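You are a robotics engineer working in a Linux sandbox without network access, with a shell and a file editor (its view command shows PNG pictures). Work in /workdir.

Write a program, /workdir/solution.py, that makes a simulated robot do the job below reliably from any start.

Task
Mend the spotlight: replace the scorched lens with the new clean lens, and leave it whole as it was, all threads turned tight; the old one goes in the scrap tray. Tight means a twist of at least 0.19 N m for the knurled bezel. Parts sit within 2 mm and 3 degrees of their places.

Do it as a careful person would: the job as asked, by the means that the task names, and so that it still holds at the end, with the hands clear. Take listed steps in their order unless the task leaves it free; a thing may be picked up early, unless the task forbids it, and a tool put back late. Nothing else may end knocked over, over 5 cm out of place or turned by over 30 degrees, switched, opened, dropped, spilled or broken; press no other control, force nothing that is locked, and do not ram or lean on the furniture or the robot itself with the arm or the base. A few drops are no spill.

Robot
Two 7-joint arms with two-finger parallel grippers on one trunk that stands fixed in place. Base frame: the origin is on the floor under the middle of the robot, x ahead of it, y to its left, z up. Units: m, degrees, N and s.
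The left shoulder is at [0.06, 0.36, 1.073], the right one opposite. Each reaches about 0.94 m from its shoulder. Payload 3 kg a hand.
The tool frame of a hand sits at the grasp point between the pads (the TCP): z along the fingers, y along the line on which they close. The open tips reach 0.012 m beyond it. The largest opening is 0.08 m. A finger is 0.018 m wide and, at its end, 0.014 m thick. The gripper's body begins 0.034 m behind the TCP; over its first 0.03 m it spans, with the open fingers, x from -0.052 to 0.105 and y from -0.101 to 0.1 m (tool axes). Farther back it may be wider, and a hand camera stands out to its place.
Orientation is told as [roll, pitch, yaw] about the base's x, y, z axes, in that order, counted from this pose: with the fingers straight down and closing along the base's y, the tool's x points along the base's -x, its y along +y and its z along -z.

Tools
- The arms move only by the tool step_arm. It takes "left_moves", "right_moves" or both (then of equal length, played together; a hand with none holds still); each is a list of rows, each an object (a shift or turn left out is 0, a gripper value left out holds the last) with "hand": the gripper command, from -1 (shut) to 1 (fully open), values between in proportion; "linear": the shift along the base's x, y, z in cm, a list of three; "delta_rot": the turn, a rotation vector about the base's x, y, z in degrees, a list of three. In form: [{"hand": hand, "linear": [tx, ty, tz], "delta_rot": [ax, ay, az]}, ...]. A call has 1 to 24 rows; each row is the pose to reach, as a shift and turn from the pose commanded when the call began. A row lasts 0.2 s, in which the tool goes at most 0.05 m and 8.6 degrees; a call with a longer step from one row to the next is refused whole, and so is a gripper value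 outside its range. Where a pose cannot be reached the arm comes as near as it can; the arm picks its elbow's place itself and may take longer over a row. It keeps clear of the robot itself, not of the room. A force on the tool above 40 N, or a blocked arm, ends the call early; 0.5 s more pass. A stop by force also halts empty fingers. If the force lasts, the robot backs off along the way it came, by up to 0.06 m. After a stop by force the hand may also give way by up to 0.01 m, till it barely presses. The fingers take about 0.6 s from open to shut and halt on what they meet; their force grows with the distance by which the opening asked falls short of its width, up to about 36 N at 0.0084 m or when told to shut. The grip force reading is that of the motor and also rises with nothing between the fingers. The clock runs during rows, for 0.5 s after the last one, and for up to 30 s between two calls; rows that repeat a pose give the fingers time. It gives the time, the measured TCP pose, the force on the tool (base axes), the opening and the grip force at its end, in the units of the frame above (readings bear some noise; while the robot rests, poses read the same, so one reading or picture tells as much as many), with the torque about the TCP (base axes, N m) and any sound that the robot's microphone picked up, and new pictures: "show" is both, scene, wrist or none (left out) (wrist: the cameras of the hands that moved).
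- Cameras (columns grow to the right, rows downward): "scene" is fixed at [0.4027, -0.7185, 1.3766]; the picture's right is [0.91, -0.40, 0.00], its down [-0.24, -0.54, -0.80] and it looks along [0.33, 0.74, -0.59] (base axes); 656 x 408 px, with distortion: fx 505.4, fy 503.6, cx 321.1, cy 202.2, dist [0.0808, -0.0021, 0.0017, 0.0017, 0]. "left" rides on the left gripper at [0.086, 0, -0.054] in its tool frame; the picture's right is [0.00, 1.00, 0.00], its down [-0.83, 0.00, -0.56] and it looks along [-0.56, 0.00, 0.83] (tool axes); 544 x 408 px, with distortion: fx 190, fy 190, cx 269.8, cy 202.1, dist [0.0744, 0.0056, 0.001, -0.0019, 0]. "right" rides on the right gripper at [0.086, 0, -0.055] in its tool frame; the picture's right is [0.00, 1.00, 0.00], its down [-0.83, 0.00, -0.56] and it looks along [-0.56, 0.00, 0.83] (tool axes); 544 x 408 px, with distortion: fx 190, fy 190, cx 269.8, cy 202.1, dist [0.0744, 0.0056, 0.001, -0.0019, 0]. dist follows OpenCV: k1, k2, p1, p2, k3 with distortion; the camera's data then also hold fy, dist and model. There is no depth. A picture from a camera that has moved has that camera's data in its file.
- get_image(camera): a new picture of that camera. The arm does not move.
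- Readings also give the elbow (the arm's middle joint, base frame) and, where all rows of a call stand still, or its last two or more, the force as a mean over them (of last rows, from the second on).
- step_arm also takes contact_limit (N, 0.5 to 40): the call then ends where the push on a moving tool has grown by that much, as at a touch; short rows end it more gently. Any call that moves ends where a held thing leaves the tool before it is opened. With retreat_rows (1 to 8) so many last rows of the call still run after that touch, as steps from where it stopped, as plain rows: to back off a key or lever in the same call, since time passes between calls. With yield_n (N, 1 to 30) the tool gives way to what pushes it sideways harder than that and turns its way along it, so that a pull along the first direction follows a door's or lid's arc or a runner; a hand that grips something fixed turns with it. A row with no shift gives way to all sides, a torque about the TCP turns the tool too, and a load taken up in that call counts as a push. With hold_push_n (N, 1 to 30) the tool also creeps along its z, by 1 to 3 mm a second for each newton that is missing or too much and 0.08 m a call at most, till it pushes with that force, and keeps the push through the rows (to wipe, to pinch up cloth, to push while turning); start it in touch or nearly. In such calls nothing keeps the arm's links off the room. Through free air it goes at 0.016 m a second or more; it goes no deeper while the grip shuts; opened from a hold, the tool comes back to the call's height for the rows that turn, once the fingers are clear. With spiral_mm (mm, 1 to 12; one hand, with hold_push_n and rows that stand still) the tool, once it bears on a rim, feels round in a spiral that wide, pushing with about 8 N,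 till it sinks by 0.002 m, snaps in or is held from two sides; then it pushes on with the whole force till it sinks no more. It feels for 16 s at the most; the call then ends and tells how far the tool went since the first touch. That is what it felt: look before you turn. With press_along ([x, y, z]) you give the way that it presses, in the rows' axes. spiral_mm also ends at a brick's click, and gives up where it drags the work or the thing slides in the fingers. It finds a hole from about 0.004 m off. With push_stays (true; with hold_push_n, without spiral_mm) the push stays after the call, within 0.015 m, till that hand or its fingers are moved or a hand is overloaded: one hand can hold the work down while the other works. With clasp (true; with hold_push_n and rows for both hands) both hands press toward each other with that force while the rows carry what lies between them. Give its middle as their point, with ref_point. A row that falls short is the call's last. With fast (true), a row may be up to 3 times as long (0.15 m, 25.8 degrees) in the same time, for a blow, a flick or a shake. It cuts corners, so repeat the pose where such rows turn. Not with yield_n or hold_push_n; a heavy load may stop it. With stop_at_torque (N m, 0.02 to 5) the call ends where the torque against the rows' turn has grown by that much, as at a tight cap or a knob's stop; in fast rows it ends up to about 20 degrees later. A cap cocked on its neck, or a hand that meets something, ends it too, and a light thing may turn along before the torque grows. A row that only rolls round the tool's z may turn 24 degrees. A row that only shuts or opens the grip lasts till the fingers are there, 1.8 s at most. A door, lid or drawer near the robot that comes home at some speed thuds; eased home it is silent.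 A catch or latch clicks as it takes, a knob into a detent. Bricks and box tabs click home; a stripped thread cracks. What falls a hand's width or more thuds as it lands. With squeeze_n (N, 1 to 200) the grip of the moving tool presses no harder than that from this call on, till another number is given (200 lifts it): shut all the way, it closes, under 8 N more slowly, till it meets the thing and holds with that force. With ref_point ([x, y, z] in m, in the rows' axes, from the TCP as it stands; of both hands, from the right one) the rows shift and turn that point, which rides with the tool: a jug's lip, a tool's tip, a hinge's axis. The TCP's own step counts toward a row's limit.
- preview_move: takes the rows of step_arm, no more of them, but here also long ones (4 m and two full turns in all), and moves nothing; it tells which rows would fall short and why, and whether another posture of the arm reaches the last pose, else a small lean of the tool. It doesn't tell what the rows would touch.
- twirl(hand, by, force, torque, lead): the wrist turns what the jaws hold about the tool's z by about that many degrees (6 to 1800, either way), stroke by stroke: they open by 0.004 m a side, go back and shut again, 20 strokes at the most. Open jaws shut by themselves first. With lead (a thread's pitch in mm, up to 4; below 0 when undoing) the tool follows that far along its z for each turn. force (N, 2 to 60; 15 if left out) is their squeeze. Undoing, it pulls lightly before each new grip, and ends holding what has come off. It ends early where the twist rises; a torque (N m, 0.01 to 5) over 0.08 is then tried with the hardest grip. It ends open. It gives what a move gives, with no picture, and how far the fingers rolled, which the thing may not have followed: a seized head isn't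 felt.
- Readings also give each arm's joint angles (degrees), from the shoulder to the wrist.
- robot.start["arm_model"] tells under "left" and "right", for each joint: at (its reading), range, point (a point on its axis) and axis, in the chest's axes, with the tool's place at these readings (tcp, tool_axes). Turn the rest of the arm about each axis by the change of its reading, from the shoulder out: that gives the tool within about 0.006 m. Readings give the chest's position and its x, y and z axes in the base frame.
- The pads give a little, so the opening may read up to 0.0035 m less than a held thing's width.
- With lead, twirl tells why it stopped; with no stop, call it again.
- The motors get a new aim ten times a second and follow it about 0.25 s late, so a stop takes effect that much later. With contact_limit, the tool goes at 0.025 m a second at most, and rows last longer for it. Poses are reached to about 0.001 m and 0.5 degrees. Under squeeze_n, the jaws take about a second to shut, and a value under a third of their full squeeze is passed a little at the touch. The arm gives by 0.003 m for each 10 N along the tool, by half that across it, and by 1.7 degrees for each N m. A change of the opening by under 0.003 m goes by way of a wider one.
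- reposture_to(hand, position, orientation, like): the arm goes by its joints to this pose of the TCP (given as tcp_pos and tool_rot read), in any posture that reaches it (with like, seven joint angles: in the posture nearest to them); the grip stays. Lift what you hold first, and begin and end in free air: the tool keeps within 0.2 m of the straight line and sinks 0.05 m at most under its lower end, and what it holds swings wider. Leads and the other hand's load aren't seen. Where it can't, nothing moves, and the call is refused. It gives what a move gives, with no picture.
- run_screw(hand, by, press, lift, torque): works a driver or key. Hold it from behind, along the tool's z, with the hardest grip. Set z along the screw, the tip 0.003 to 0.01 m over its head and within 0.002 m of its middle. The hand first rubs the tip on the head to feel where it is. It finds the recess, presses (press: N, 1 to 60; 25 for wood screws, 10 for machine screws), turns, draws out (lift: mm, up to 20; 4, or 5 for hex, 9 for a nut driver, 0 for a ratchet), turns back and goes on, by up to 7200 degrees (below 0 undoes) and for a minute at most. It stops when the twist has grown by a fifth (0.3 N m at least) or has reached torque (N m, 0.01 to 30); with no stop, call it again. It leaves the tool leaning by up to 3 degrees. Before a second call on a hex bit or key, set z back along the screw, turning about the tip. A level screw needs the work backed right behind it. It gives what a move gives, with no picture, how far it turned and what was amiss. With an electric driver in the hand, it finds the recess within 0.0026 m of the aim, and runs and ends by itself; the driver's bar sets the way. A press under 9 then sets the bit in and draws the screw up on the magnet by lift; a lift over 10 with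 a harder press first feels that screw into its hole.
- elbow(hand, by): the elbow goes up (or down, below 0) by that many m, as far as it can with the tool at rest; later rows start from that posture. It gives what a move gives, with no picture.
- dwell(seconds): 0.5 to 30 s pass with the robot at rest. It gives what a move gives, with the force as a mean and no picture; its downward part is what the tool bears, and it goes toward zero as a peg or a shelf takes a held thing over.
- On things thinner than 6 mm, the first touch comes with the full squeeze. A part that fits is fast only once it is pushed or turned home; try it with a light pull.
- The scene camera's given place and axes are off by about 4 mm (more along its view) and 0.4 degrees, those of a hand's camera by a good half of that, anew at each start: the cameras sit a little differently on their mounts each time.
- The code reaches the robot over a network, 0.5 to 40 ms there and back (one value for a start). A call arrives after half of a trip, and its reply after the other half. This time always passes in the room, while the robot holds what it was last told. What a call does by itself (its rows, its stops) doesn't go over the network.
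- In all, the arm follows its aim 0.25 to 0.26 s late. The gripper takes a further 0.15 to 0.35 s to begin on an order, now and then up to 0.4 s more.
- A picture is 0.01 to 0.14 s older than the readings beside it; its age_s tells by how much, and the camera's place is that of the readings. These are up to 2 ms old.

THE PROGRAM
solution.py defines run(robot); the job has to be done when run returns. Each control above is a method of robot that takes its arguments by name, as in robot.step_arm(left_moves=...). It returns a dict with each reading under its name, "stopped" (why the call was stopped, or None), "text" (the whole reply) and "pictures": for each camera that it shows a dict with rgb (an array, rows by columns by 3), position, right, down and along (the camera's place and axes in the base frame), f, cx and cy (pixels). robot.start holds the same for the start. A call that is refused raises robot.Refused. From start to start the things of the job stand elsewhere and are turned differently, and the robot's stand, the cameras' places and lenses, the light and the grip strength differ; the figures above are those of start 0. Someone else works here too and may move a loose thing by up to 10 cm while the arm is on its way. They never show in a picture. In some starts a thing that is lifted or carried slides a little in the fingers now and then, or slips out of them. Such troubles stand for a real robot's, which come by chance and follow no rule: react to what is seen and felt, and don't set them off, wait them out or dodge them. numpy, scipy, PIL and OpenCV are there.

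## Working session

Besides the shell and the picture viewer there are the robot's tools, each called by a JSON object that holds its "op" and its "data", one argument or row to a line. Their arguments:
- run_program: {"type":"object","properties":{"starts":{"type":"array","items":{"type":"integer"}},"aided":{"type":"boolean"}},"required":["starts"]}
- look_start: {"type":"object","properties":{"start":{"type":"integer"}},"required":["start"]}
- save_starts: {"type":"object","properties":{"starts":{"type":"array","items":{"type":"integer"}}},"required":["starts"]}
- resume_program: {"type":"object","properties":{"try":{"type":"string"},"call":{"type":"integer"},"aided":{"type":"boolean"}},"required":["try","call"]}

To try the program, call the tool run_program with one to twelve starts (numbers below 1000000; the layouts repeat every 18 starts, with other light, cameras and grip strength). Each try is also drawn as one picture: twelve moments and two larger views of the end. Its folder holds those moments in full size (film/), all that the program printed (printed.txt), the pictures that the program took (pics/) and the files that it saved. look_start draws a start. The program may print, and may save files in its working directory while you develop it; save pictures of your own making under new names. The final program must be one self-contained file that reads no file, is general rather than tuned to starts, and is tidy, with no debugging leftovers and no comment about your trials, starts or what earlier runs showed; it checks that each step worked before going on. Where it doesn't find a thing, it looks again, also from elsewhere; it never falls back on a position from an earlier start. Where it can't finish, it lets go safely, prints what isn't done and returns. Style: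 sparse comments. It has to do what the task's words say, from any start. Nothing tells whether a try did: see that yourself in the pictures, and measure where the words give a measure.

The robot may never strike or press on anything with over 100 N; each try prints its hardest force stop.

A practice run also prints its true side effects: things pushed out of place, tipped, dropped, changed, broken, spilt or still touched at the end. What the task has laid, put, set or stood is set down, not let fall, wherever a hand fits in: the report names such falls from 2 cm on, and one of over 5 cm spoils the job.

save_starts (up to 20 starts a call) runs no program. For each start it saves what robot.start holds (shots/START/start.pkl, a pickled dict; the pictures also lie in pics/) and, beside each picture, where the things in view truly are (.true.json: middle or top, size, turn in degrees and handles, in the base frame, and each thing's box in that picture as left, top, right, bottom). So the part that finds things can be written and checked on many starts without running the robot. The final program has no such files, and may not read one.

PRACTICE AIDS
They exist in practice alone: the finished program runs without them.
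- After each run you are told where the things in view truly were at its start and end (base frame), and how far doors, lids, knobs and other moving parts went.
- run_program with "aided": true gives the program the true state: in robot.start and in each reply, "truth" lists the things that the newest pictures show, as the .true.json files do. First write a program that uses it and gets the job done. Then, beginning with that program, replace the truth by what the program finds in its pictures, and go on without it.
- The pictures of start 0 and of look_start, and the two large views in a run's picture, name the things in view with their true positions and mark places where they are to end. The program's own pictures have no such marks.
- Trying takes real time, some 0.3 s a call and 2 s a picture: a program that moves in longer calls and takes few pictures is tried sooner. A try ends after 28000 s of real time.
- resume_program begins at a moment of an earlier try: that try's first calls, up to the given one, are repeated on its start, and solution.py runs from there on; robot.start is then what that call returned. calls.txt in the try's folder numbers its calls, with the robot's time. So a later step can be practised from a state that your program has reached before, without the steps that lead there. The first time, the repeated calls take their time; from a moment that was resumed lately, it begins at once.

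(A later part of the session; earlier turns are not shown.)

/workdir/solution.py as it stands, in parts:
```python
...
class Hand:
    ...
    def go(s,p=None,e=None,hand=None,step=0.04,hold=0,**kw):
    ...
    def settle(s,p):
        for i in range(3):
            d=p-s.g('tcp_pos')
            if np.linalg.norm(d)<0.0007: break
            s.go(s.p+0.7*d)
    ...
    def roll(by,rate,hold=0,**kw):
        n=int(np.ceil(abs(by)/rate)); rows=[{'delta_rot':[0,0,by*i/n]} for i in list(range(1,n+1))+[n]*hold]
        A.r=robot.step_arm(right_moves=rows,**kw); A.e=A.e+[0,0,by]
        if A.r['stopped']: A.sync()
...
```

```bash
cd /workdir && ls -la && cat solution.py && ls runs
```

```text
total 64
drwxr-xr-x  7 agent agent  4096 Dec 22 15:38 .
drwxr-xr-x 22 root  root   4096 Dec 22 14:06 ..
-rw-r--r--  1 agent agent 10088 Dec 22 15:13 base1.py
-rw-r--r--  1 agent agent   870 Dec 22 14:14 dump.py
-rw-r--r--  1 agent agent  2584 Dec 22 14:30 lib0.py
-rw-r--r--  1 agent agent   429 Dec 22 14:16 mont.py
drwxr-xr-x  2 agent agent  4096 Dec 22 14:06 pics
drwxr-xr-x 19 agent agent  4096 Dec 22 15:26 runs
drwxr-xr-x 20 agent agent  4096 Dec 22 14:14 shots
-rw-r--r--  1 agent agent  6061 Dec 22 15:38 solution.py
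drwxr-xr-x  3 agent agent  4096 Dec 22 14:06 start0
drwxr-xr-x  2 agent agent  4096 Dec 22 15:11 tmp
import numpy as np, cv2, pickle
from scipy.spatial.transform import Rotation as Rot
np.set_printoptions(suppress=True,linewidth=200,precision=4)
LOG=open('log.txt','w')
def say(*a):
    print(*a,file=LOG); LOG.flush()
R0=np.diag([-1.,1.,-1.])
def frame(rpy): return Rot.from_euler('xyz',rpy,degrees=True).as_matrix()@R0
def short(r):
    return [l[:150] for l in r['text'].split('\n') if not l.startswith(('left','right','chest','t:'))]
KNOWN={}; DATA=[]
NAMES=('knurled bezel','scorched lens','clean lens','scrap tray')
def note(r):
    for t in r.get('truth',[]): KNOWN[t['name']]=t
def pos(n): return np.array(KNOWN[n]['centre'])
def ts(n):
    t=KNOWN.get(n); return f"{n.split()[0][:5]} {t['centre']} tilt {t['tilt']}" if t else ''
class Lost(Exception): pass
class Hand:
    def __init__(s,robot,side):
        s.robot=robot; s.side=side; s.sign=1 if side=='right' else -1
        s.sh=np.array([0.06,-0.36*s.sign,1.073]); s.r=robot.start; s.sync(); s.load=None
    def g(s,k): return np.array(s.r[s.side+'_'+k],float)
    def az(s,p): return np.degrees(np.arctan2(p[1]-s.sh[1],p[0]-s.sh[0]))
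    def sync(s):
        s.p=s.g('tcp_pos'); e=s.g('tool_rot'); guess=s.az(s.p)-s.sign*s.g('joint angles')[6]
        e[2]+=360*np.round((guess-e[2])/360); s.e=e
    def stretch(s,p,e):
        z=frame(e)[:,2]; w=p-0.207*z-s.sh; u=w-z*(w@z); u/=np.linalg.norm(u)
        return np.linalg.norm(w-0.088*u)
    def log(s,tag=''):
        say(s.side[0],tag,'t',s.r['t'],s.g('tcp_pos'),s.g('tool_rot'),'F',s.g('contact_force'),'Mz',s.g('moment')[2],'w',s.g('gripper_width'),'j4,7',s.g('joint angles')[[3,6]],short(s.r) or '')
    def go(s,p=None,e=None,hand=None,step=0.04,hold=0,**kw):
        p=s.p.copy() if p is None else np.array(p,float); e=s.e.copy() if e is None else np.array(e,float)
        n=max(1,int(np.ceil(max(np.linalg.norm(p-s.p)/step,np.linalg.norm(e-s.e)/8))))
        path=[(s.p+(p-s.p)*i/n,s.e+(e-s.e)*i/n) for i in list(range(1,n+1))+[n]*hold]
        for k in range(0,len(path),22):
            part=path[k:k+22]
            rows=[{'linear':list(100*(q-s.p)),'delta_rot':list(Rot.from_matrix(frame(a)@frame(s.e).T).as_rotvec(degrees=True))} for q,a in part]
            if hand is not None:
                for row in rows: row['hand']=hand
            s.r=s.robot.step_arm(**{s.side+'_moves':rows},**kw); s.p,s.e=part[-1]
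            if s.r['stopped'] or np.linalg.norm(s.p-s.g('tcp_pos'))>0.004:
                if not s.r['stopped']: s.log(f'SHORT of {s.p}')
                s.sync(); break
        if s.load and (s.g('gripper_width')<0.02 or 'left the tool' in (s.r['stopped'] or '')):
            s.log('LOST '+s.load); s.load=None; raise Lost
    def settle(s,p):
        for i in range(3):
            d=p-s.g('tcp_pos')
            if np.linalg.norm(d)<0.0007: break
            s.go(s.p+0.7*d)
    def call(s,name,**kw):
        s.r=getattr(s.robot,name)(**kw); s.sync(); return s.r
    def pic(s,tag,cam=None):
        cam=cam or s.side
        r=s.robot.get_image(camera=cam); note(r)
        d=dict(r['pictures'][cam]); d['rgb']=cv2.imencode('.png',d['rgb'])[1]
        DATA.append(dict(tag=tag,cam=cam,pic=d,truth=r.get('truth'),tcp=s.g('tcp_pos'),rot=s.g('tool_rot'),w=s.g('gripper_width')))
        pickle.dump(DATA,open('data.pkl','wb'))
    def peek(s,tag):
        s.pic(tag); t=KNOWN[s.load]
        say('   ',tag,'in hand',s.load,1000*(frame(s.g('tool_rot')).T@(np.array(t['centre'])-s.g('tcp_pos'))).round(4),'tilt',t['tilt'],'w',s.g('gripper_width'))
BOX=[(-.03,.03,-.105,.105,-.034),(-.055,-.03,-.03,.03,-.045),(.03,.112,-.018,.018,-.048),(-.011,.011,.04,.058,.012),(-.011,.011,-.058,-.04,.012)]
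PTS=np.array([(x,y,b[4]) for b in BOX for x in np.linspace(b[0],b[1],5) for y in np.linspace(b[2],b[3],max(2,int((b[3]-b[2])/.012)))])
def gap(q,skip):
    d=np.full(len(q),1.)
    for n,t in list(KNOWN.items())+[('spot',dict(centre=SPOT,size=[.06,.06],yaw=0,tilt=0,foot_top_z=[.74,.837]))]:
        if n in skip or 'foot_top_z' not in t or 'leaflet' in n: continue
        a=np.radians(t['yaw']); v=q[:,:2]-t['centre'][:2]; v=np.abs(v@np.array([[np.cos(a),-np.sin(a)],[np.sin(a),np.cos(a)]]))-np.array(t['size'][:2])/2
        d=np.minimum(d,np.maximum(np.linalg.norm(np.maximum(v,0),axis=1),q[:,2]-t['foot_top_z'][1]))
    return min(d.min(),(SPOT[0]+.17+.5*(q[:,2]-.74)-q[:,0]).min())
def plan(hands,p,skip,pitches=(0,-10,-20,-28)):
    best=None
    for k,h in enumerate(hands):
        for pitch in pitches:
            for psi in range(-90,181,10):
                e=np.array([0,pitch,h.az(p)+h.sign*psi])
                if h.stretch(p,e)>0.713: continue
                c=30*k+abs(pitch)+20*(pitch!=0)+abs(psi)*.03+3000*max(0,.02-gap(PTS@frame(e).T+p,skip))
                if best is None or c<best[0]: best=(c,h,e)
    return best

def run(robot):
    A=Hand(robot,'right'); SPOT=np.array([.765,-.11,0]); az=A.az(SPOT)
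    def roll(by,rate,hold=0,**kw):
        n=int(np.ceil(abs(by)/rate)); rows=[{'delta_rot':[0,0,by*i/n]} for i in list(range(1,n+1))+[n]*hold]
        A.r=robot.step_arm(right_moves=rows,**kw); A.e=A.e+[0,0,by]
        if A.r['stopped']: A.sync()
    def st(tag):
        A.pic('x'); t=KNOWN['knurled bezel']; A.log(tag); say('       ',t['yaw'],t['foot_top_z'],t['tilt'],A.g('moment'))
    roll(-60,20); A.go(SPOT+[0,0,.828],[0,0,az-60]); A.log('start')
    for k in range(5):
        A.settle(SPOT+[0,0,.828+k*.0012])
        A.go(hand=-1,squeeze_n=30 if k==0 else 15); st('grip')
        for j in range(3):
            roll(75,[8,24,24,15,15][k]); A.log('   turn')
        st('turned')
        if k<4:
            A.go(hand=1); roll(-225,24); A.log('back')
    A.go(A.p+[0,0,.03],step=.003,contact_limit=10); st('up')
    A.go(A.p-[0,0,.04],step=.002,contact_limit=4); st('down')
    for k in range(6):
        A.settle(np.r_[SPOT[:2],A.p[2]])
        if k: A.go(hand=-1,squeeze_n=15 if k<4 else 30)
        roll(-225,[8,15,24,24,8,8][k],stop_at_torque=.4); st('screwed')
        if A.r['stopped']: break
        A.go(hand=1); roll(225,24); A.go(A.p-[0,0,.0012])
    A.go(hold=6); st('hold')
002_start3
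003_start3
004_start3
005_start3
006_start3
007_start3
008_start3
009_start3
010_start3
011_start0
013_start13
014_start16
014_start19
014_start24
014_start27
014_start4
014_start5
```

```bash
cd /workdir && cat base1.py && cat mont.py dump.py
```

```text
import numpy as np, cv2, pickle
from scipy.spatial.transform import Rotation as Rot
np.set_printoptions(suppress=True,linewidth=200,precision=4)
LOG=open('log.txt','w')
def say(*a):
    print(*a,file=LOG); LOG.flush()
R0=np.diag([-1.,1.,-1.])
def frame(rpy): return Rot.from_euler('xyz',rpy,degrees=True).as_matrix()@R0
def short(r):
    return [l[:150] for l in r['text'].split('\n') if not l.startswith(('left','right','chest','t:'))]
KNOWN={}; DATA=[]
NAMES=('knurled bezel','scorched lens','clean lens','scrap tray')
def note(r):
    for t in r.get('truth',[]): KNOWN[t['name']]=t
def pos(n): return np.array(KNOWN[n]['centre'])
def ts(n):
    t=KNOWN.get(n); return f"{n.split()[0][:5]} {t['centre']} tilt {t['tilt']}" if t else ''
class Lost(Exception): pass
class Hand:
    def __init__(s,robot,side):
        s.robot=robot; s.side=side; s.sign=1 if side=='right' else -1
        s.sh=np.array([0.06,-0.36*s.sign,1.073]); s.r=robot.start; s.sync(); s.load=None
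    def g(s,k): return np.array(s.r[s.side+'_'+k],float)
    def az(s,p): return np.degrees(np.arctan2(p[1]-s.sh[1],p[0]-s.sh[0]))
    def sync(s):
        s.p=s.g('tcp_pos'); e=s.g('tool_rot'); guess=s.az(s.p)-s.sign*s.g('joint angles')[6]
        e[2]+=360*np.round((guess-e[2])/360); s.e=e
    def stretch(s,p,e):
        z=frame(e)[:,2]; w=p-0.207*z-s.sh; u=w-z*(w@z); u/=np.linalg.norm(u)
        return np.linalg.norm(w-0.088*u)
    def log(s,tag=''):
        say(s.side[0],tag,'t',s.r['t'],s.g('tcp_pos'),s.g('tool_rot'),'F',s.g('contact_force'),'Mz',s.g('moment')[2],'w',s.g('gripper_width'),'j4,7',s.g('joint angles')[[3,6]],short(s.r) or '')
    def go(s,p=None,e=None,hand=None,step=0.04,hold=0,**kw):
        p=s.p.copy() if p is None else np.array(p,float); e=s.e.copy() if e is None else np.array(e,float)
        n=max(1,int(np.ceil(max(np.linalg.norm(p-s.p)/step,np.linalg.norm(e-s.e)/8))))
        path=[(s.p+(p-s.p)*i/n,s.e+(e-s.e)*i/n) for i in list(range(1,n+1))+[n]*hold]
        for k in range(0,len(path),22):
            part=path[k:k+22]
            rows=[{'linear':list(100*(q-s.p)),'delta_rot':list(Rot.from_matrix(frame(a)@frame(s.e).T).as_rotvec(degrees=True))} for q,a in part]
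            if hand is not None:
                for row in rows: row['hand']=hand
            s.r=s.robot.step_arm(**{s.side+'_moves':rows},**kw); s.p,s.e=part[-1]
            if s.r['stopped'] or np.linalg.norm(s.p-s.g('tcp_pos'))>0.004:
                if not s.r['stopped']: s.log(f'SHORT of {s.p}')
                s.sync(); break
        if s.load and (s.g('gripper_width')<0.02 or 'left the tool' in (s.r['stopped'] or '')):
            s.log('LOST '+s.load); s.load=None; raise Lost
    def settle(s,p):
        for i in range(3):
            d=p-s.g('tcp_pos')
            if np.linalg.norm(d)<0.0007: break
            s.go(s.p+0.7*d)
    def call(s,name,**kw):
        s.r=getattr(s.robot,name)(**kw); s.sync(); return s.r
    def pic(s,tag,cam=None):
        cam=cam or s.side
        r=s.robot.get_image(camera=cam); note(r)
        d=dict(r['pictures'][cam]); d['rgb']=cv2.imencode('.png',d['rgb'])[1]
        DATA.append(dict(tag=tag,cam=cam,pic=d,truth=r.get('truth'),tcp=s.g('tcp_pos'),rot=s.g('tool_rot'),w=s.g('gripper_width')))
        pickle.dump(DATA,open('data.pkl','wb'))
    def peek(s,tag):
        s.pic(tag); t=KNOWN[s.load]
        say('   ',tag,'in hand',s.load,1000*(frame(s.g('tool_rot')).T@(np.array(t['centre'])-s.g('tcp_pos'))).round(4),'tilt',t['tilt'],'w',s.g('gripper_width'))
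BOX=[(-.03,.03,-.105,.105,-.034),(-.055,-.03,-.03,.03,-.045),(.03,.112,-.018,.018,-.048),(-.011,.011,.04,.058,.012),(-.011,.011,-.058,-.04,.012)]
PTS=np.array([(x,y,b[4]) for b in BOX for x in np.linspace(b[0],b[1],5) for y in np.linspace(b[2],b[3],max(2,int((b[3]-b[2])/.012)))])
def gap(q,skip):
    d=np.full(len(q),1.)
    for n,t in list(KNOWN.items())+[('spot',dict(centre=SPOT,size=[.06,.06],yaw=0,tilt=0,foot_top_z=[.74,.837]))]:
        if n in skip or 'foot_top_z' not in t or 'leaflet' in n: continue
        a=np.radians(t['yaw']); v=q[:,:2]-t['centre'][:2]; v=np.abs(v@np.array([[np.cos(a),-np.sin(a)],[np.sin(a),np.cos(a)]]))-np.array(t['size'][:2])/2
        d=np.minimum(d,np.maximum(np.linalg.norm(np.maximum(v,0),axis=1),q[:,2]-t['foot_top_z'][1]))
    return min(d.min(),(SPOT[0]+.17+.5*(q[:,2]-.74)-q[:,0]).min())
def plan(hands,p,skip,pitches=(0,-10,-20,-28)):
    best=None
    for k,h in enumerate(hands):
        for pitch in pitches:
            for psi in range(-90,181,10):
                e=np.array([0,pitch,h.az(p)+h.sign*psi])
                if h.stretch(p,e)>0.713: continue
                c=30*k+abs(pitch)+20*(pitch!=0)+abs(psi)*.03+3000*max(0,.02-gap(PTS@frame(e).T+p,skip))
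                if best is None or c<best[0]: best=(c,h,e)
    return best
def run(robot):
    global SPOT
    note(robot.start)
    L,R=Hand(robot,'left'),Hand(robot,'right')
    for h in sorted((L,R),key=lambda h:-abs(h.p[1])): h.go([0.64,-0.19*h.sign,1.03],[0,0,0],hold=1)
    L.pic('survey'); R.pic('survey'); R.pic('survey','scene')
    SPOT=pos('knurled bezel'); Z=.74
    A,B=sorted((L,R),key=lambda h:np.linalg.norm(h.sh-SPOT))
    def park(h): h.go([h.p[0],h.p[1],max(h.p[2],Z+.14)]); h.go([0.42,-0.45*h.sign,1.05],[0,0,0])
    park(B)
    at=lambda p,z:np.array([p[0],p[1],z])
    az=A.az(SPOT)
    A.go(at(SPOT,Z+.17),[0,0,az],hold=1); A.pic('spot')
    for psi in (0,-80,80,160):
        A.go(at(SPOT,Z+.125),[0,0,az+A.sign*psi],hold=1); A.pic('spot')
    A.go(at(SPOT,Z+.125),[0,0,az],hand=.1); A.settle(at(SPOT,Z+.115))
    A.go(A.p-[0,0,.02],step=.0015,contact_limit=3); A.log('top')
    A.go(A.p+[0,0,.005],hand=1,hold=3); A.go(at(SPOT,Z+.088)); A.settle(at(SPOT,Z+.088))
    for i in range(5):
        A.call('twirl',hand=A.side,by=-1300,force=20,lead=-2.0); A.log('undo')
        if 'come off' in (A.r['stopped'] or ''): break
    A.load='knurled bezel'
    def spot_free(skip):
        best=None
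        for x in np.arange(SPOT[0]-.3,SPOT[0]+.1,.01):
            for y in np.arange(SPOT[1]-.17,SPOT[1]+.17,.01):
                p=np.array([x,y,Z+.016])
                if x<SPOT[0]-.16 or A.stretch(p,[0,0,0])>.705: continue
                c=min(gap(at(p,Z)[None],skip),.085)-.05*np.linalg.norm(p-SPOT)
                if best is None or c>best[0]: best=(c,p)
        return best[1]
    def lay(h,p,e):
        h.go(at(h.p,Z+.135),step=.02); h.peek('lifted')
        h.go(at(p,Z+.135),e); h.peek('over'); h.go(p+[0,0,.015]); h.peek('low')
        h.go(h.p-[0,0,.03],step=.002,contact_limit=3); h.log('down'); n=h.load; h.load=None
        h.go(hand=1 if 'bezel' in n else .45); h.go(at(h.p,Z+.08),hold=1); h.pic('laid'); say('   laid',ts(n)); h.go(at(h.p,Z+.135))
    def pick(n,hands):
        for i in range(4):
            p=at(pos(n),pos(n)[2]+(.004 if 'bezel' in n else .010))
            c,h,e=plan(hands,p,[n]); say('plan',n,round(c),h.side,e)
            if h is B: park(A)
            h.go(at(h.p,max(h.p[2],Z+.135)),hand=1); h.go(at(p,Z+.135),e,hold=1); h.pic('above'); say('   above',ts(n))
            if np.linalg.norm((pos(n)-p)[:2])>.005: say('MOVED',n,p,pos(n)); continue
            h.go(p+[0,0,.035],hold=1); h.pic('near')
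            if np.linalg.norm((pos(n)-p)[:2])>.005: say('MOVED late',n,p,pos(n)); continue
            h.go(p,step=.01,contact_limit=5); h.settle(p); h.go(hand=-1,squeeze_n=25); h.log('grip')
            if h.g('gripper_width')<.01: h.go(hand=1); say('MISSED'); continue
            h.load=n; return h,e
        raise RuntimeError
    def lost(n):
        for h in (A,B):
            if h.p[0]>.5: h.pic('lost'); h.go(at(h.p,Z+.2),hand=1,hold=5); h.pic('lost')
        A.pic('lost','scene'); say('AFTER LOSS',KNOWN[n])
        if KNOWN[n]['tilt']>10: raise RuntimeError('flipped')
    def fetch(n):
        for i in range(4):
            try:
                h,e=pick(n,[A,B])
                if h is A and e[1]==0: return
                p=spot_free([n]); p[2]=Z+.019; c,_,e2=plan([h],p,[n],[e[1]]); lay(h,p,e2)
                if h is B: park(B)
            except Lost: lost(n)
    def seat(n,z):
        for i in range(4):
            try:
                fetch(n); A.go(at(A.p,Z+.135),step=.02); A.peek('lifted'); A.go(at(SPOT,Z+.135),[0,0,az],hold=1); A.peek('over seat')
                A.go(at(SPOT,z+(.024 if 'bezel' in n else .012))); A.settle(A.p); A.peek('at seat')
                A.go(A.p-[0,0,.035],step=.0015,contact_limit=4); A.log('touch')
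                if A.g('tcp_pos')[2]>z+.002: A.go(hold=2,hold_push_n=8,spiral_mm=5); A.sync(); A.log('spiral')
                A.load=None; return
            except Lost: lost(n)
    try:
        p=spot_free(['knurled bezel']); lay(A,p,plan([A],p,['knurled bezel'],[0])[2])
    except Lost: lost('knurled bezel')
    A.go(at(A.p,Z+.135)); A.go(at(SPOT,Z+.125),[0,0,az],hand=1,hold=1); A.pic('old')
    A.go(at(SPOT,Z+.0975),step=.01); A.settle(at(SPOT,Z+.0975)); A.go(hand=-1,squeeze_n=25); A.log('grip old'); A.load='scorched lens'
    for i in range(3):
        try:
            if not A.load:
                if np.linalg.norm((pos('scorched lens')-pos('scrap tray'))[:2])<.04: break
                fetch('scorched lens')
            for k in range(3):
                t=pos('scrap tray'); u=(A.sh-t)[:2]; p=at(t[:2]+.015*u/np.linalg.norm(u),Z+.023)
                c,_,e=plan([A],p,['scrap tray','scorched lens']); say('plan tray',round(c),e)
                A.go(at(A.p,Z+.135),step=.02); A.go(at(p,Z+.135),e); A.peek('tray')
                if np.linalg.norm(pos('scrap tray')-t)<.005: break
                say('MOVED tray',t,pos('scrap tray'))
            lay(A,p,e); break
        except Lost: lost('scorched lens')
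    seat('clean lens',Z+.097)
    A.go(hand=.6); A.go(at(SPOT,Z+.125),hand=1,hold=1); A.pic('seated'); say('   seated',ts('clean lens'))
    seat('knurled bezel',Z+.095)
    for i in range(4):
        A.call('twirl',hand=A.side,by=1300,force=15,lead=2.0,torque=.25); A.log('screw')
        if A.r['stopped']: break
    A.go(at(A.p,Z+.13),hand=1,hold=1); A.pic('end'); say('END',[ts(n) for n in NAMES],KNOWN['knurled bezel']['foot_top_z'])
import sys
from PIL import Image
out=sys.argv[1]; cols=int(sys.argv[2]); sc=float(sys.argv[3]); fs=sys.argv[4:]
ims=[Image.open(f).convert('RGB') for f in fs]
ims=[i.resize((int(i.width*sc),int(i.height*sc)),Image.LANCZOS) for i in ims]
w=max(i.width for i in ims); h=max(i.height for i in ims)
im=Image.new('RGB',(w*cols,h*((len(ims)+cols-1)//cols)))
for k,i in enumerate(ims): im.paste(i,((k%cols)*w,(k//cols)*h))
im.save(out)
import json,pickle,glob,sys
for s in range(18):
    d={}
    for f in glob.glob(f'shots/{s}/pics/*.true.json'):
        for t in json.load(open(f))['things']: d[t['name']]=t
    st=pickle.load(open(f'shots/{s}/start.pkl','rb'))
    print('==',s, st['left_tcp_pos'],st['right_tcp_pos'],st['pictures']['scene']['position'], st['chest position'] if 'chest position' in st else '')
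    for n,t in d.items():
        if any(k in n for k in ('lens','bezel','scrap tray','spot')): print('   ',n,t.get('centre'),t['size'],t['yaw'],t.get('tilt'),t.get('foot_top_z'))
    print('    others:',[n for n in d if not any(k in n for k in ('lens','bezel','scrap','spot'))])
st=pickle.load(open('shots/0/start.pkl','rb'))
for k,v in st.items():
    if k=='pictures':
        for c,p in v.items(): print(c,{a:(b if a!='rgb' else b.shape) for a,b in p.items()})
    else: print(k,repr(v))
```

{"op": "resume_program", "data": {
  "try": "014_start27",
  "call": 25,
  "aided": true
}}

```text
start 27: the program crashed; ended at 95 s after 50 calls; force stops 0; side effects: ps bezel is still touched; picture: runs/015_start27/film.png
truly, at the start (base frame, m): clean lens middle [0.583, -0.069, 0.749], turned 173.0 degrees; knurled bezel middle [0.765, -0.11, 0.825], turned -90.0 degrees; scorched lens middle [0.765, -0.11, 0.827], turned -90.0 degrees; scrap top [0.625, -0.186, 0.744], turned -76.0 degrees; yellow plug middle [0.629, -0.402, 0.746], turned -90.0 degrees; red plug middle [0.585, -0.459, 0.746], turned -90.0 degrees; blue plug middle [0.673, -0.414, 0.746], turned -90.0 degrees; glow paint jar middle [0.67, 0.28, 0.767], turned -90.0 degrees; red tape gun middle [0.734, 0.156, 0.769], turned 2.0 degrees; scrap tray middle [0.625, -0.186, 0.752], turned -76.0 degrees; green plug middle [0.717, -0.452, 0.746], turned -90.0 degrees; cobweb pack middle [0.77, 0.28, 0.758], turned -2.0 degrees
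truly, at the end (base frame, m): clean lens middle [0.583, -0.069, 0.749], turned 173.0 degrees; knurled bezel middle [0.765, -0.11, 0.831], turned -44.0 degrees; scorched lens middle [0.765, -0.11, 0.827], turned -90.0 degrees; scrap top [0.625, -0.186, 0.744], turned -76.0 degrees; scrap tray middle [0.625, -0.186, 0.752], turned -76.0 degrees; spotlight leaflet middle [1.025, -0.164, 0.873], turned -98.0 degrees; red tape gun middle [0.734, 0.156, 0.769], turned 2.0 degrees; blue plug middle [0.673, -0.414, 0.746], turned -90.0 degrees; yellow plug middle [0.629, -0.402, 0.746], turned -90.0 degrees; green plug middle [0.717, -0.452, 0.746], turned -90.0 degrees; wall kit carton back bottom flap middle [0.626, 0.45, 0.751], turned to 0.0 degrees (shut 90.0, open 0.0); wall kit carton right bottom flap middle [0.63, 0.42, 0.744], turned to -0.0 degrees (shut 90.0, open 0.0); cobweb pack middle [0.77, 0.28, 0.758], turned -2.0 degrees; wall kit carton front bottom flap middle [0.626, 0.6, 0.742], turned to 0.0 degrees (shut 90.0, open 0.0); red plug middle [0.585, -0.459, 0.746], turned -90.0 degrees; glow paint jar middle [0.67, 0.28, 0.767], turned -90.0 degrees
truly, parts that move: wall kit carton right bottom flap turns from 90 (shut) to 0 (open) degrees: -0 at the start, -0 to -0 on the way, -0 at the end; wall kit carton right wall turns from 90 (shut) to 0 (open) degrees: 2 at the start, 2 to 2 on the way, 2 at the end; wall kit carton back bottom flap turns from 90 (shut) to 0 (open) degrees: 0 at the start, 0 to 0 on the way, 0 at the end; wall kit carton back wall turns from 90 (shut) to 0 (open) degrees: 178 at the start, 178 to 178 on the way, 178 at the end; wall kit carton front bottom flap turns from 90 (shut) to 0 (open) degrees: 0 at the start, 0 to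 0 on the way, 0 at the end; wall kit carton left bottom flap turns from 90 (shut) to 0 (open) degrees: 0 at the start, 0 to 0 on the way, 0 at the end
Traceback (most recent call last):
  File "solution.py", line 106, in run
    roll(-225,[8,15,24,24,8,8][k],stop_at_torque=.4); st('screwed')
    ~~~~^^^^^^^^^^^^^^^^^^^^^^^^^^^^^^^^^^^^^^^^^^^^
  File "solution.py", line 88, in roll
    A.r=robot.step_arm(right_moves=rows,**kw); A.e=A.e+[0,0,by]
        ~~~~~~~~~~~~~~^^^^^^^^^^^^^^^^^^^^^^^
Refused: the rows must be a list of 1 to 24 entries
```

```bash
cd /workdir && cat runs/015_start27/log.txt | cut -c1-260
```

```text
r start t 33.1 [ 0.7647 -0.1101  0.8286] [  0.1   0.1 -40.9] F [-0.4  0.4  0.8] Mz -0.02 w 0.08 j4,7 [73.6 59.1] 
r grip t 34.8 [ 0.7647 -0.11    0.8286] [  0.1   0.1 -40.9] F [2.8 0.8 0.2] Mz -0.02 w 0.0579 j4,7 [73.5 59.1] 
        -90.0 [0.812, 0.837] 0 [ 0.17 -0.1  -0.02]
r    turn t 37.4 [ 0.7648 -0.1102  0.829 ] [ 0.1  0.1 34.5] F [-0.2  1.   2.4] Mz 0.05 w 0.0576 j4,7 [ 73.2 -10.1] 
r    turn t 39.9 [ 0.7651 -0.1103  0.8294] [  0.1   0.1 109.5] F [1.1 2.4 1.8] Mz -0.02 w 0.0576 j4,7 [ 72.6 -79.2] 
r    turn t 42.5 [ 0.7652 -0.1101  0.8301] [   0.1    0.2 -175.6] F [-0.9 -0.2  3.6] Mz -0.04 w 0.0576 j4,7 [  72.  -149.2] 
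r turned t 42.5 [ 0.7652 -0.1101  0.8301] [   0.1    0.2 -175.6] F [-0.9 -0.2  3.6] Mz -0.04 w 0.0576 j4,7 [  72.  -149.2] 
        135.0 [0.813, 0.839] 0 [-0.05  0.04 -0.04]
r back t 46.7 [ 0.7649 -0.1106  0.8289] [  0.    0.  -41.1] F [-0.6  0.4  0.9] Mz 0.01 w 0.0795 j4,7 [73.4 58.4] 
r grip t 48.2 [ 0.7655 -0.1101  0.8279] [  0.    0.1 -40.5] F [ 1.  -0.8  1.2] Mz -0.01 w 0.0589 j4,7 [73.2 57.9] 
        136.0 [0.813, 0.839] 0 [-0.02  0.   -0.01]
r    turn t 49.6 [ 0.7655 -0.1097  0.8283] [ 0.   0.1 34.7] F [ 4.   2.3 -0.3] Mz 0.06 w 0.0589 j4,7 [ 73.1 -10.9] 
r    turn t 50.9 [ 0.7648 -0.1096  0.8288] [ -0.1   0.2 109.6] F [ 3.3  1.8 -0.4] Mz 0.01 w 0.0589 j4,7 [ 72.9 -79.9] 
r    turn t 52.3 [ 0.7646 -0.1099  0.8292] [   0.     0.3 -175.5] F [-1.   0.1  1.8] Mz 0.03 w 0.0589 j4,7 [  72.5 -149.7] 
r turned t 52.3 [ 0.7646 -0.1099  0.8292] [   0.     0.3 -175.5] F [-1.   0.1  1.8] Mz 0.03 w 0.0589 j4,7 [  72.5 -149.7] 
        1.0 [0.814, 0.84] 0 [-0.02  0.05  0.03]
r back t 56.0 [ 0.7649 -0.1099  0.8288] [  0.1   0.3 -41.1] F [-0.1 -0.9 -0.6] Mz 0.03 w 0.0799 j4,7 [73.4 58.5] 
r grip t 60.3 [ 0.765  -0.1098  0.831 ] [  0.    0.3 -40.6] F [0.3 0.  0.1] Mz -0.01 w 0.0575 j4,7 [73.3 58. ] 
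        1.0 [0.815, 0.84] 0 [-0.01 -0.01 -0.01]
r    turn t 61.8 [ 0.7651 -0.1098  0.8314] [ 0.   0.3 34.6] F [-2.5  1.2  2. ] Mz -0.03 w 0.0575 j4,7 [ 72.8 -10.7] 
r    turn t 63.1 [ 0.7649 -0.1099  0.8317] [  0.    0.4 109.5] F [-0.8  0.1  2.4] Mz 0.02 w 0.0575 j4,7 [ 72.8 -79.5] 
r    turn t 64.4 [ 0.7648 -0.11    0.8321] [   0.     0.3 -175.9] F [0.  0.4 3.5] Mz 0.05 w 0.0575 j4,7 [  72.5 -149.4] 
r turned t 64.4 [ 0.7648 -0.11    0.8321] [   0.     0.3 -175.9] F [0.  0.4 3.5] Mz 0.05 w 0.0575 j4,7 [  72.5 -149.4] 
        -135.0 [0.816, 0.841] 0 [-0.01  0.02  0.05]
r back t 68.0 [ 0.7652 -0.1097  0.8314] [  0.    0.4 -41.1] F [-0.1  0.2  0.3] Mz 0.0 w 0.0797 j4,7 [73.1 58.5] 
r grip t 70.0 [ 0.7652 -0.1099  0.8312] [  0.    0.4 -40.5] F [-0.3  0.   0.2] Mz -0.04 w 0.0588 j4,7 [73.1 58.1] 
        -135.0 [0.816, 0.841] 0 [ 0.02  0.   -0.04]
r    turn t 71.6 [ 0.7652 -0.1097  0.8317] [ 0.   0.5 34.3] F [ 1.3  0.2 -0.3] Mz 0.02 w 0.0588 j4,7 [ 72.7 -10.3] 
r    turn t 73.1 [ 0.7651 -0.1098  0.8319] [ -0.1   0.3 109.6] F [-1.   0.1  2.5] Mz 0.03 w 0.0588 j4,7 [ 72.9 -79.7] 
r    turn t 74.7 [ 0.765  -0.1099  0.8323] [   0.     0.3 -175.6] F [-3.8 -1.3  2.9] Mz -0.02 w 0.0588 j4,7 [  72.5 -149.6] 
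r turned t 74.7 [ 0.765  -0.1099  0.8323] [   0.     0.3 -175.6] F [-3.8 -1.3  2.9] Mz -0.02 w 0.0588 j4,7 [  72.5 -149.6] 
        90.0 [0.817, 0.842] 0 [ 0.02 -0.02 -0.02]
r back t 78.8 [ 0.7656 -0.1104  0.8308] [  0.1   0.2 -41.1] F [-0.3  0.4 -0.1] Mz -0.03 w 0.0799 j4,7 [73.3 58. ] 
r grip t 83.8 [ 0.7647 -0.1097  0.8332] [  0.    0.1 -40.6] F [-1.1  1.4  0. ] Mz -0.01 w 0.0579 j4,7 [73.5 57.6] 
        90.0 [0.817, 0.842] 0 [ 0.    0.05 -0.01]
r    turn t 85.4 [ 0.7647 -0.1101  0.8336] [ 0.   0.1 34.6] F [ 2.8 -2.   2. ] Mz -0.02 w 0.0579 j4,7 [ 73.4 -11.3] 
r    turn t 86.9 [ 0.7651 -0.1103  0.834 ] [  0.    0.3 109.6] F [ 2.1 -1.3  1.1] Mz -0.04 w 0.0579 j4,7 [ 72.9 -80.2] 
r    turn t 88.6 [ 0.7649 -0.1099  0.8341] [   0.     0.4 -175.2] F [ 3.  -1.7  2.2] Mz 0.01 w 0.0575 j4,7 [  72.7 -150.3] 
r turned t 88.6 [ 0.7649 -0.1099  0.8341] [   0.     0.4 -175.2] F [ 3.  -1.7  2.2] Mz 0.01 w 0.0575 j4,7 [  72.7 -150.3] 
        -44.0 [0.818, 0.843] 0 [-0.03 -0.01  0.01]
r up t 91.4 [ 0.7645 -0.1106  0.8633] [  -0.1    0.2 -175.6] F [ 0.4  0.2 -0.7] Mz -0.02 w 0.0575 j4,7 [  73.2 -150.5] 
        -44.0 [0.847, 0.873] 0 [ 0.04  0.   -0.02]
r down t 95.3 [ 0.7649 -0.1101  0.8344] [  -0.1    0.3 -175.6] F [ 0.3 -0.2  0.1] Mz -0.02 w 0.0575 j4,7 [  72.6 -150.1] ["stopped in row 17 (right hand): the force on the tool changed by as much as was asked; the commanded pose now lies on the row's line, as 
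        -44.0 [0.818, 0.843] 0 [ 0.   -0.01 -0.02]
```

```bash
cd /workdir && tail -5 runs/015_start27/calls.txt | cut -c1-200 && python - <<'E'
s=open('solution.py').read()
a=s.index("    roll(-60,20); A.go(SPOT"); b=s.index("    for k in range(6):\n        A.settle(np.r_")
s=s[:a]+s[b:]
s=s.replace("[8,15,24,24,8,8][k]","[15,24,24,24,10,10][k]")
open('solution.py','w').write(s)
E
tail -14 solution.py
```

```text
70 88.6 s get_image
71 91.4 s step_arm
72 91.4 s get_image
73 95.3 s step_arm
74 95.3 s get_image
    A=Hand(robot,'right'); SPOT=np.array([.765,-.11,0]); az=A.az(SPOT)
    def roll(by,rate,hold=0,**kw):
        n=int(np.ceil(abs(by)/rate)); rows=[{'delta_rot':[0,0,by*i/n]} for i in list(range(1,n+1))+[n]*hold]
        A.r=robot.step_arm(right_moves=rows,**kw); A.e=A.e+[0,0,by]
        if A.r['stopped']: A.sync()
    def st(tag):
        A.pic('x'); t=KNOWN['knurled bezel']; A.log(tag); say('       ',t['yaw'],t['foot_top_z'],t['tilt'],A.g('moment'))
    for k in range(6):
        A.settle(np.r_[SPOT[:2],A.p[2]])
        if k: A.go(hand=-1,squeeze_n=15 if k<4 else 30)
        roll(-225,[15,24,24,24,10,10][k],stop_at_torque=.4); st('screwed')
        if A.r['stopped']: break
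        A.go(hand=1); roll(225,24); A.go(A.p-[0,0,.0012])
    A.go(hold=6); st('hold')
```

{"op": "resume_program", "data": {
  "try": "015_start27",
  "call": 73,
  "aided": true
}}

```text
start 27: the program ran to its end; ended at 144 s after 31 calls; force stops 0; side effects: ps bezel is still touched; picture: runs/016_start27/film.png
truly, at the start (base frame, m): clean lens middle [0.583, -0.069, 0.749], turned 173.0 degrees; knurled bezel middle [0.765, -0.11, 0.825], turned -90.0 degrees; scorched lens middle [0.765, -0.11, 0.827], turned -90.0 degrees; scrap top [0.625, -0.186, 0.744], turned -76.0 degrees; yellow plug middle [0.629, -0.402, 0.746], turned -90.0 degrees; red plug middle [0.585, -0.459, 0.746], turned -90.0 degrees; blue plug middle [0.673, -0.414, 0.746], turned -90.0 degrees; glow paint jar middle [0.67, 0.28, 0.767], turned -90.0 degrees; red tape gun middle [0.734, 0.156, 0.769], turned 2.0 degrees; scrap tray middle [0.625, -0.186, 0.752], turned -76.0 degrees; green plug middle [0.717, -0.452, 0.746], turned -90.0 degrees; cobweb pack middle [0.77, 0.28, 0.758], turned -2.0 degrees
truly, at the end (base frame, m): clean lens middle [0.583, -0.069, 0.749], turned 173.0 degrees; knurled bezel middle [0.765, -0.11, 0.825], turned -45.0 degrees; scorched lens middle [0.765, -0.11, 0.827], turned -90.0 degrees; scrap top [0.625, -0.186, 0.744], turned -76.0 degrees; scrap tray middle [0.625, -0.186, 0.752], turned -76.0 degrees; spotlight leaflet middle [1.025, -0.164, 0.873], turned -98.0 degrees; red tape gun middle [0.734, 0.156, 0.769], turned 2.0 degrees; blue plug middle [0.673, -0.414, 0.746], turned -90.0 degrees; yellow plug middle [0.629, -0.402, 0.746], turned -90.0 degrees; green plug middle [0.717, -0.452, 0.746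], turned -90.0 degrees; wall kit carton back bottom flap middle [0.626, 0.45, 0.751], turned to 0.0 degrees (shut 90.0, open 0.0); wall kit carton right bottom flap middle [0.63, 0.42, 0.744], turned to -0.0 degrees (shut 90.0, open 0.0); cobweb pack middle [0.77, 0.28, 0.758], turned -2.0 degrees; wall kit carton front bottom flap middle [0.626, 0.6, 0.742], turned to 0.0 degrees (shut 90.0, open 0.0); red plug middle [0.585, -0.459, 0.746], turned -90.0 degrees; glow paint jar middle [0.67, 0.28, 0.767], turned -90.0 degrees
truly, parts that move: wall kit carton back bottom flap turns from 90 (shut) to 0 (open) degrees: 0 at the start, 0 to 0 on the way, 0 at the end; wall kit carton right bottom flap turns from 90 (shut) to 0 (open) degrees: -0 at the start, -0 to -0 on the way, -0 at the end; wall kit carton front bottom flap turns from 90 (shut) to 0 (open) degrees: 0 at the start, 0 to 0 on the way, 0 at the end; wall kit carton left bottom flap turns from 90 (shut) to 0 (open) degrees: 0 at the start, 0 to 0 on the way, 0 at the end
```

```bash
cd /workdir && cat runs/016_start27/log.txt | cut -c1-330
```

```text
r screwed t 98.8 [ 0.7648 -0.1099  0.8334] [ -0.1   0.1 -41.2] F [ 4.3 -0.4 -5.7] Mz -0.05 w 0.0569 j4,7 [73.5 57.8] 
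        93.0 [0.817, 0.842] 0 [ 0.01 -0.02 -0.05]
r screwed t 111.4 [ 0.7645 -0.1098  0.8324] [ -0.2   0.2 -40.7] F [ 1.2  0.1 -0.1] Mz -0.03 w 0.0588 j4,7 [73.2 57. ] 
        -132.0 [0.816, 0.841] 0 [ 0.04 -0.01 -0.03]
r screwed t 120.9 [ 0.7649 -0.11    0.8307] [  0.    0.1 -40.8] F [ 2.6 -1.9 -0.2] Mz -0.03 w 0.0569 j4,7 [73.4 56.9] 
        4.0 [0.814, 0.84] 0 [-0.03 -0.02 -0.03]
r screwed t 130.2 [ 0.7652 -0.11    0.83  ] [ -0.1   0.  -40.9] F [ 0.9  0.2 -0.9] Mz -0.03 w 0.0589 j4,7 [73.2 57. ] 
        138.0 [0.813, 0.838] 0 [-0.01 -0.02 -0.03]
r screwed t 142.1 [ 0.7653 -0.1101  0.8286] [ 0.   0.1 -0.9] F [-0.2 -0.1  0.3] Mz -0.22 w 0.0571 j4,7 [73.3 20.2] ['stopped in row 20 (right hand): the torque grew by the amount asked; the commanded pose is now the measured one']
        -45.0 [0.812, 0.837] 0 [-0.02 -0.01 -0.22]
r hold t 144.0 [ 0.7653 -0.1101  0.8286] [ 0.   0.1 -0.8] F [-0.7  0.   0.4] Mz -0.25 w 0.0571 j4,7 [73.2 20.1] 
        -45.0 [0.812, 0.837] 0 [ 0.    0.04 -0.25]
```

```bash
cd /workdir
cat > data.py <<'E'
import pickle,cv2,numpy as np,glob
def load(run):
    D=pickle.load(open(f'runs/{run}/data.pkl','rb'))
    for d in D: d['pic']['rgb']=cv2.imdecode(d['pic']['rgb'],1)
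    return D
def mont(ims,cols,out,sc=1):
    ims=[i if i.ndim==3 else np.dstack([i]*3) for i in ims]
    ims=[cv2.resize(np.clip(i,0,255).astype(np.uint8),None,fx=sc,fy=sc,interpolation=cv2.INTER_AREA if sc<1 else cv2.INTER_CUBIC) for i in ims]
    h=max(i.shape[0] for i in ims); w=max(i.shape[1] for i in ims)
    M=np.zeros((h*((len(ims)+cols-1)//cols),w*cols,3),np.uint8)
    for k,i in enumerate(ims): M[k//cols*h:k//cols*h+i.shape[0],k%cols*w:k%cols*w+i.shape[1]]=i
    cv2.imwrite(out,M[:,:,::-1])
RUNS=['013_start13']+[f'014_start{s}' for s in (4,5,16,19,24,27)]
E
python - <<'E'
from data import *
ims=[]
for r in RUNS[:4]:
    D=load(r); print(r,[d['tag'] for d in D])
    ims+=[d['pic']['rgb'] for d in D[:3]]
mont(ims,3,'tmp/a.png',.9)
E
```

```text
013_start13 ['survey', 'survey', 'survey', 'spot', 'spot', 'spot', 'spot', 'spot', 'lifted', 'over', 'low', 'laid', 'old', 'tray', 'lifted', 'over', 'low', 'laid', 'above', 'near', 'lifted', 'over seat', 'at seat', 'seated', 'above', 'near', 'lifted', 'over seat', 'at seat', 'end']
014_start4 ['survey', 'survey', 'survey', 'spot', 'spot', 'spot', 'spot', 'spot', 'lifted', 'lost', 'lost', 'lost', 'old', 'tray', 'lifted', 'over', 'low', 'laid', 'above', 'near', 'lifted', 'over', 'low', 'laid', 'above', 'near', 'lifted', 'over seat', 'at seat', 'seated', 'above', 'near', 'lifted', 'over seat', 'at seat', 'end']
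014_start5 ['survey', 'survey', 'survey', 'spot', 'spot', 'spot', 'spot', 'spot', 'lifted', 'over', 'low', 'laid', 'old', 'tray', 'lifted', 'over', 'low', 'laid', 'above', 'near', 'lifted', 'over', 'low', 'laid', 'above', 'near', 'lifted', 'over seat', 'at seat', 'seated', 'above', 'near', 'above', 'near', 'lifted', 'over seat', 'at seat', 'end']
014_start16 ['survey', 'survey', 'survey', 'spot', 'spot', 'spot', 'spot', 'spot', 'lifted', 'over', 'low', 'laid', 'old', 'tray', 'lifted', 'over', 'low', 'laid', 'above', 'near', 'lifted', 'over seat', 'at seat', 'seated', 'above', 'near', 'lifted', 'over seat', 'at seat', 'end']
```

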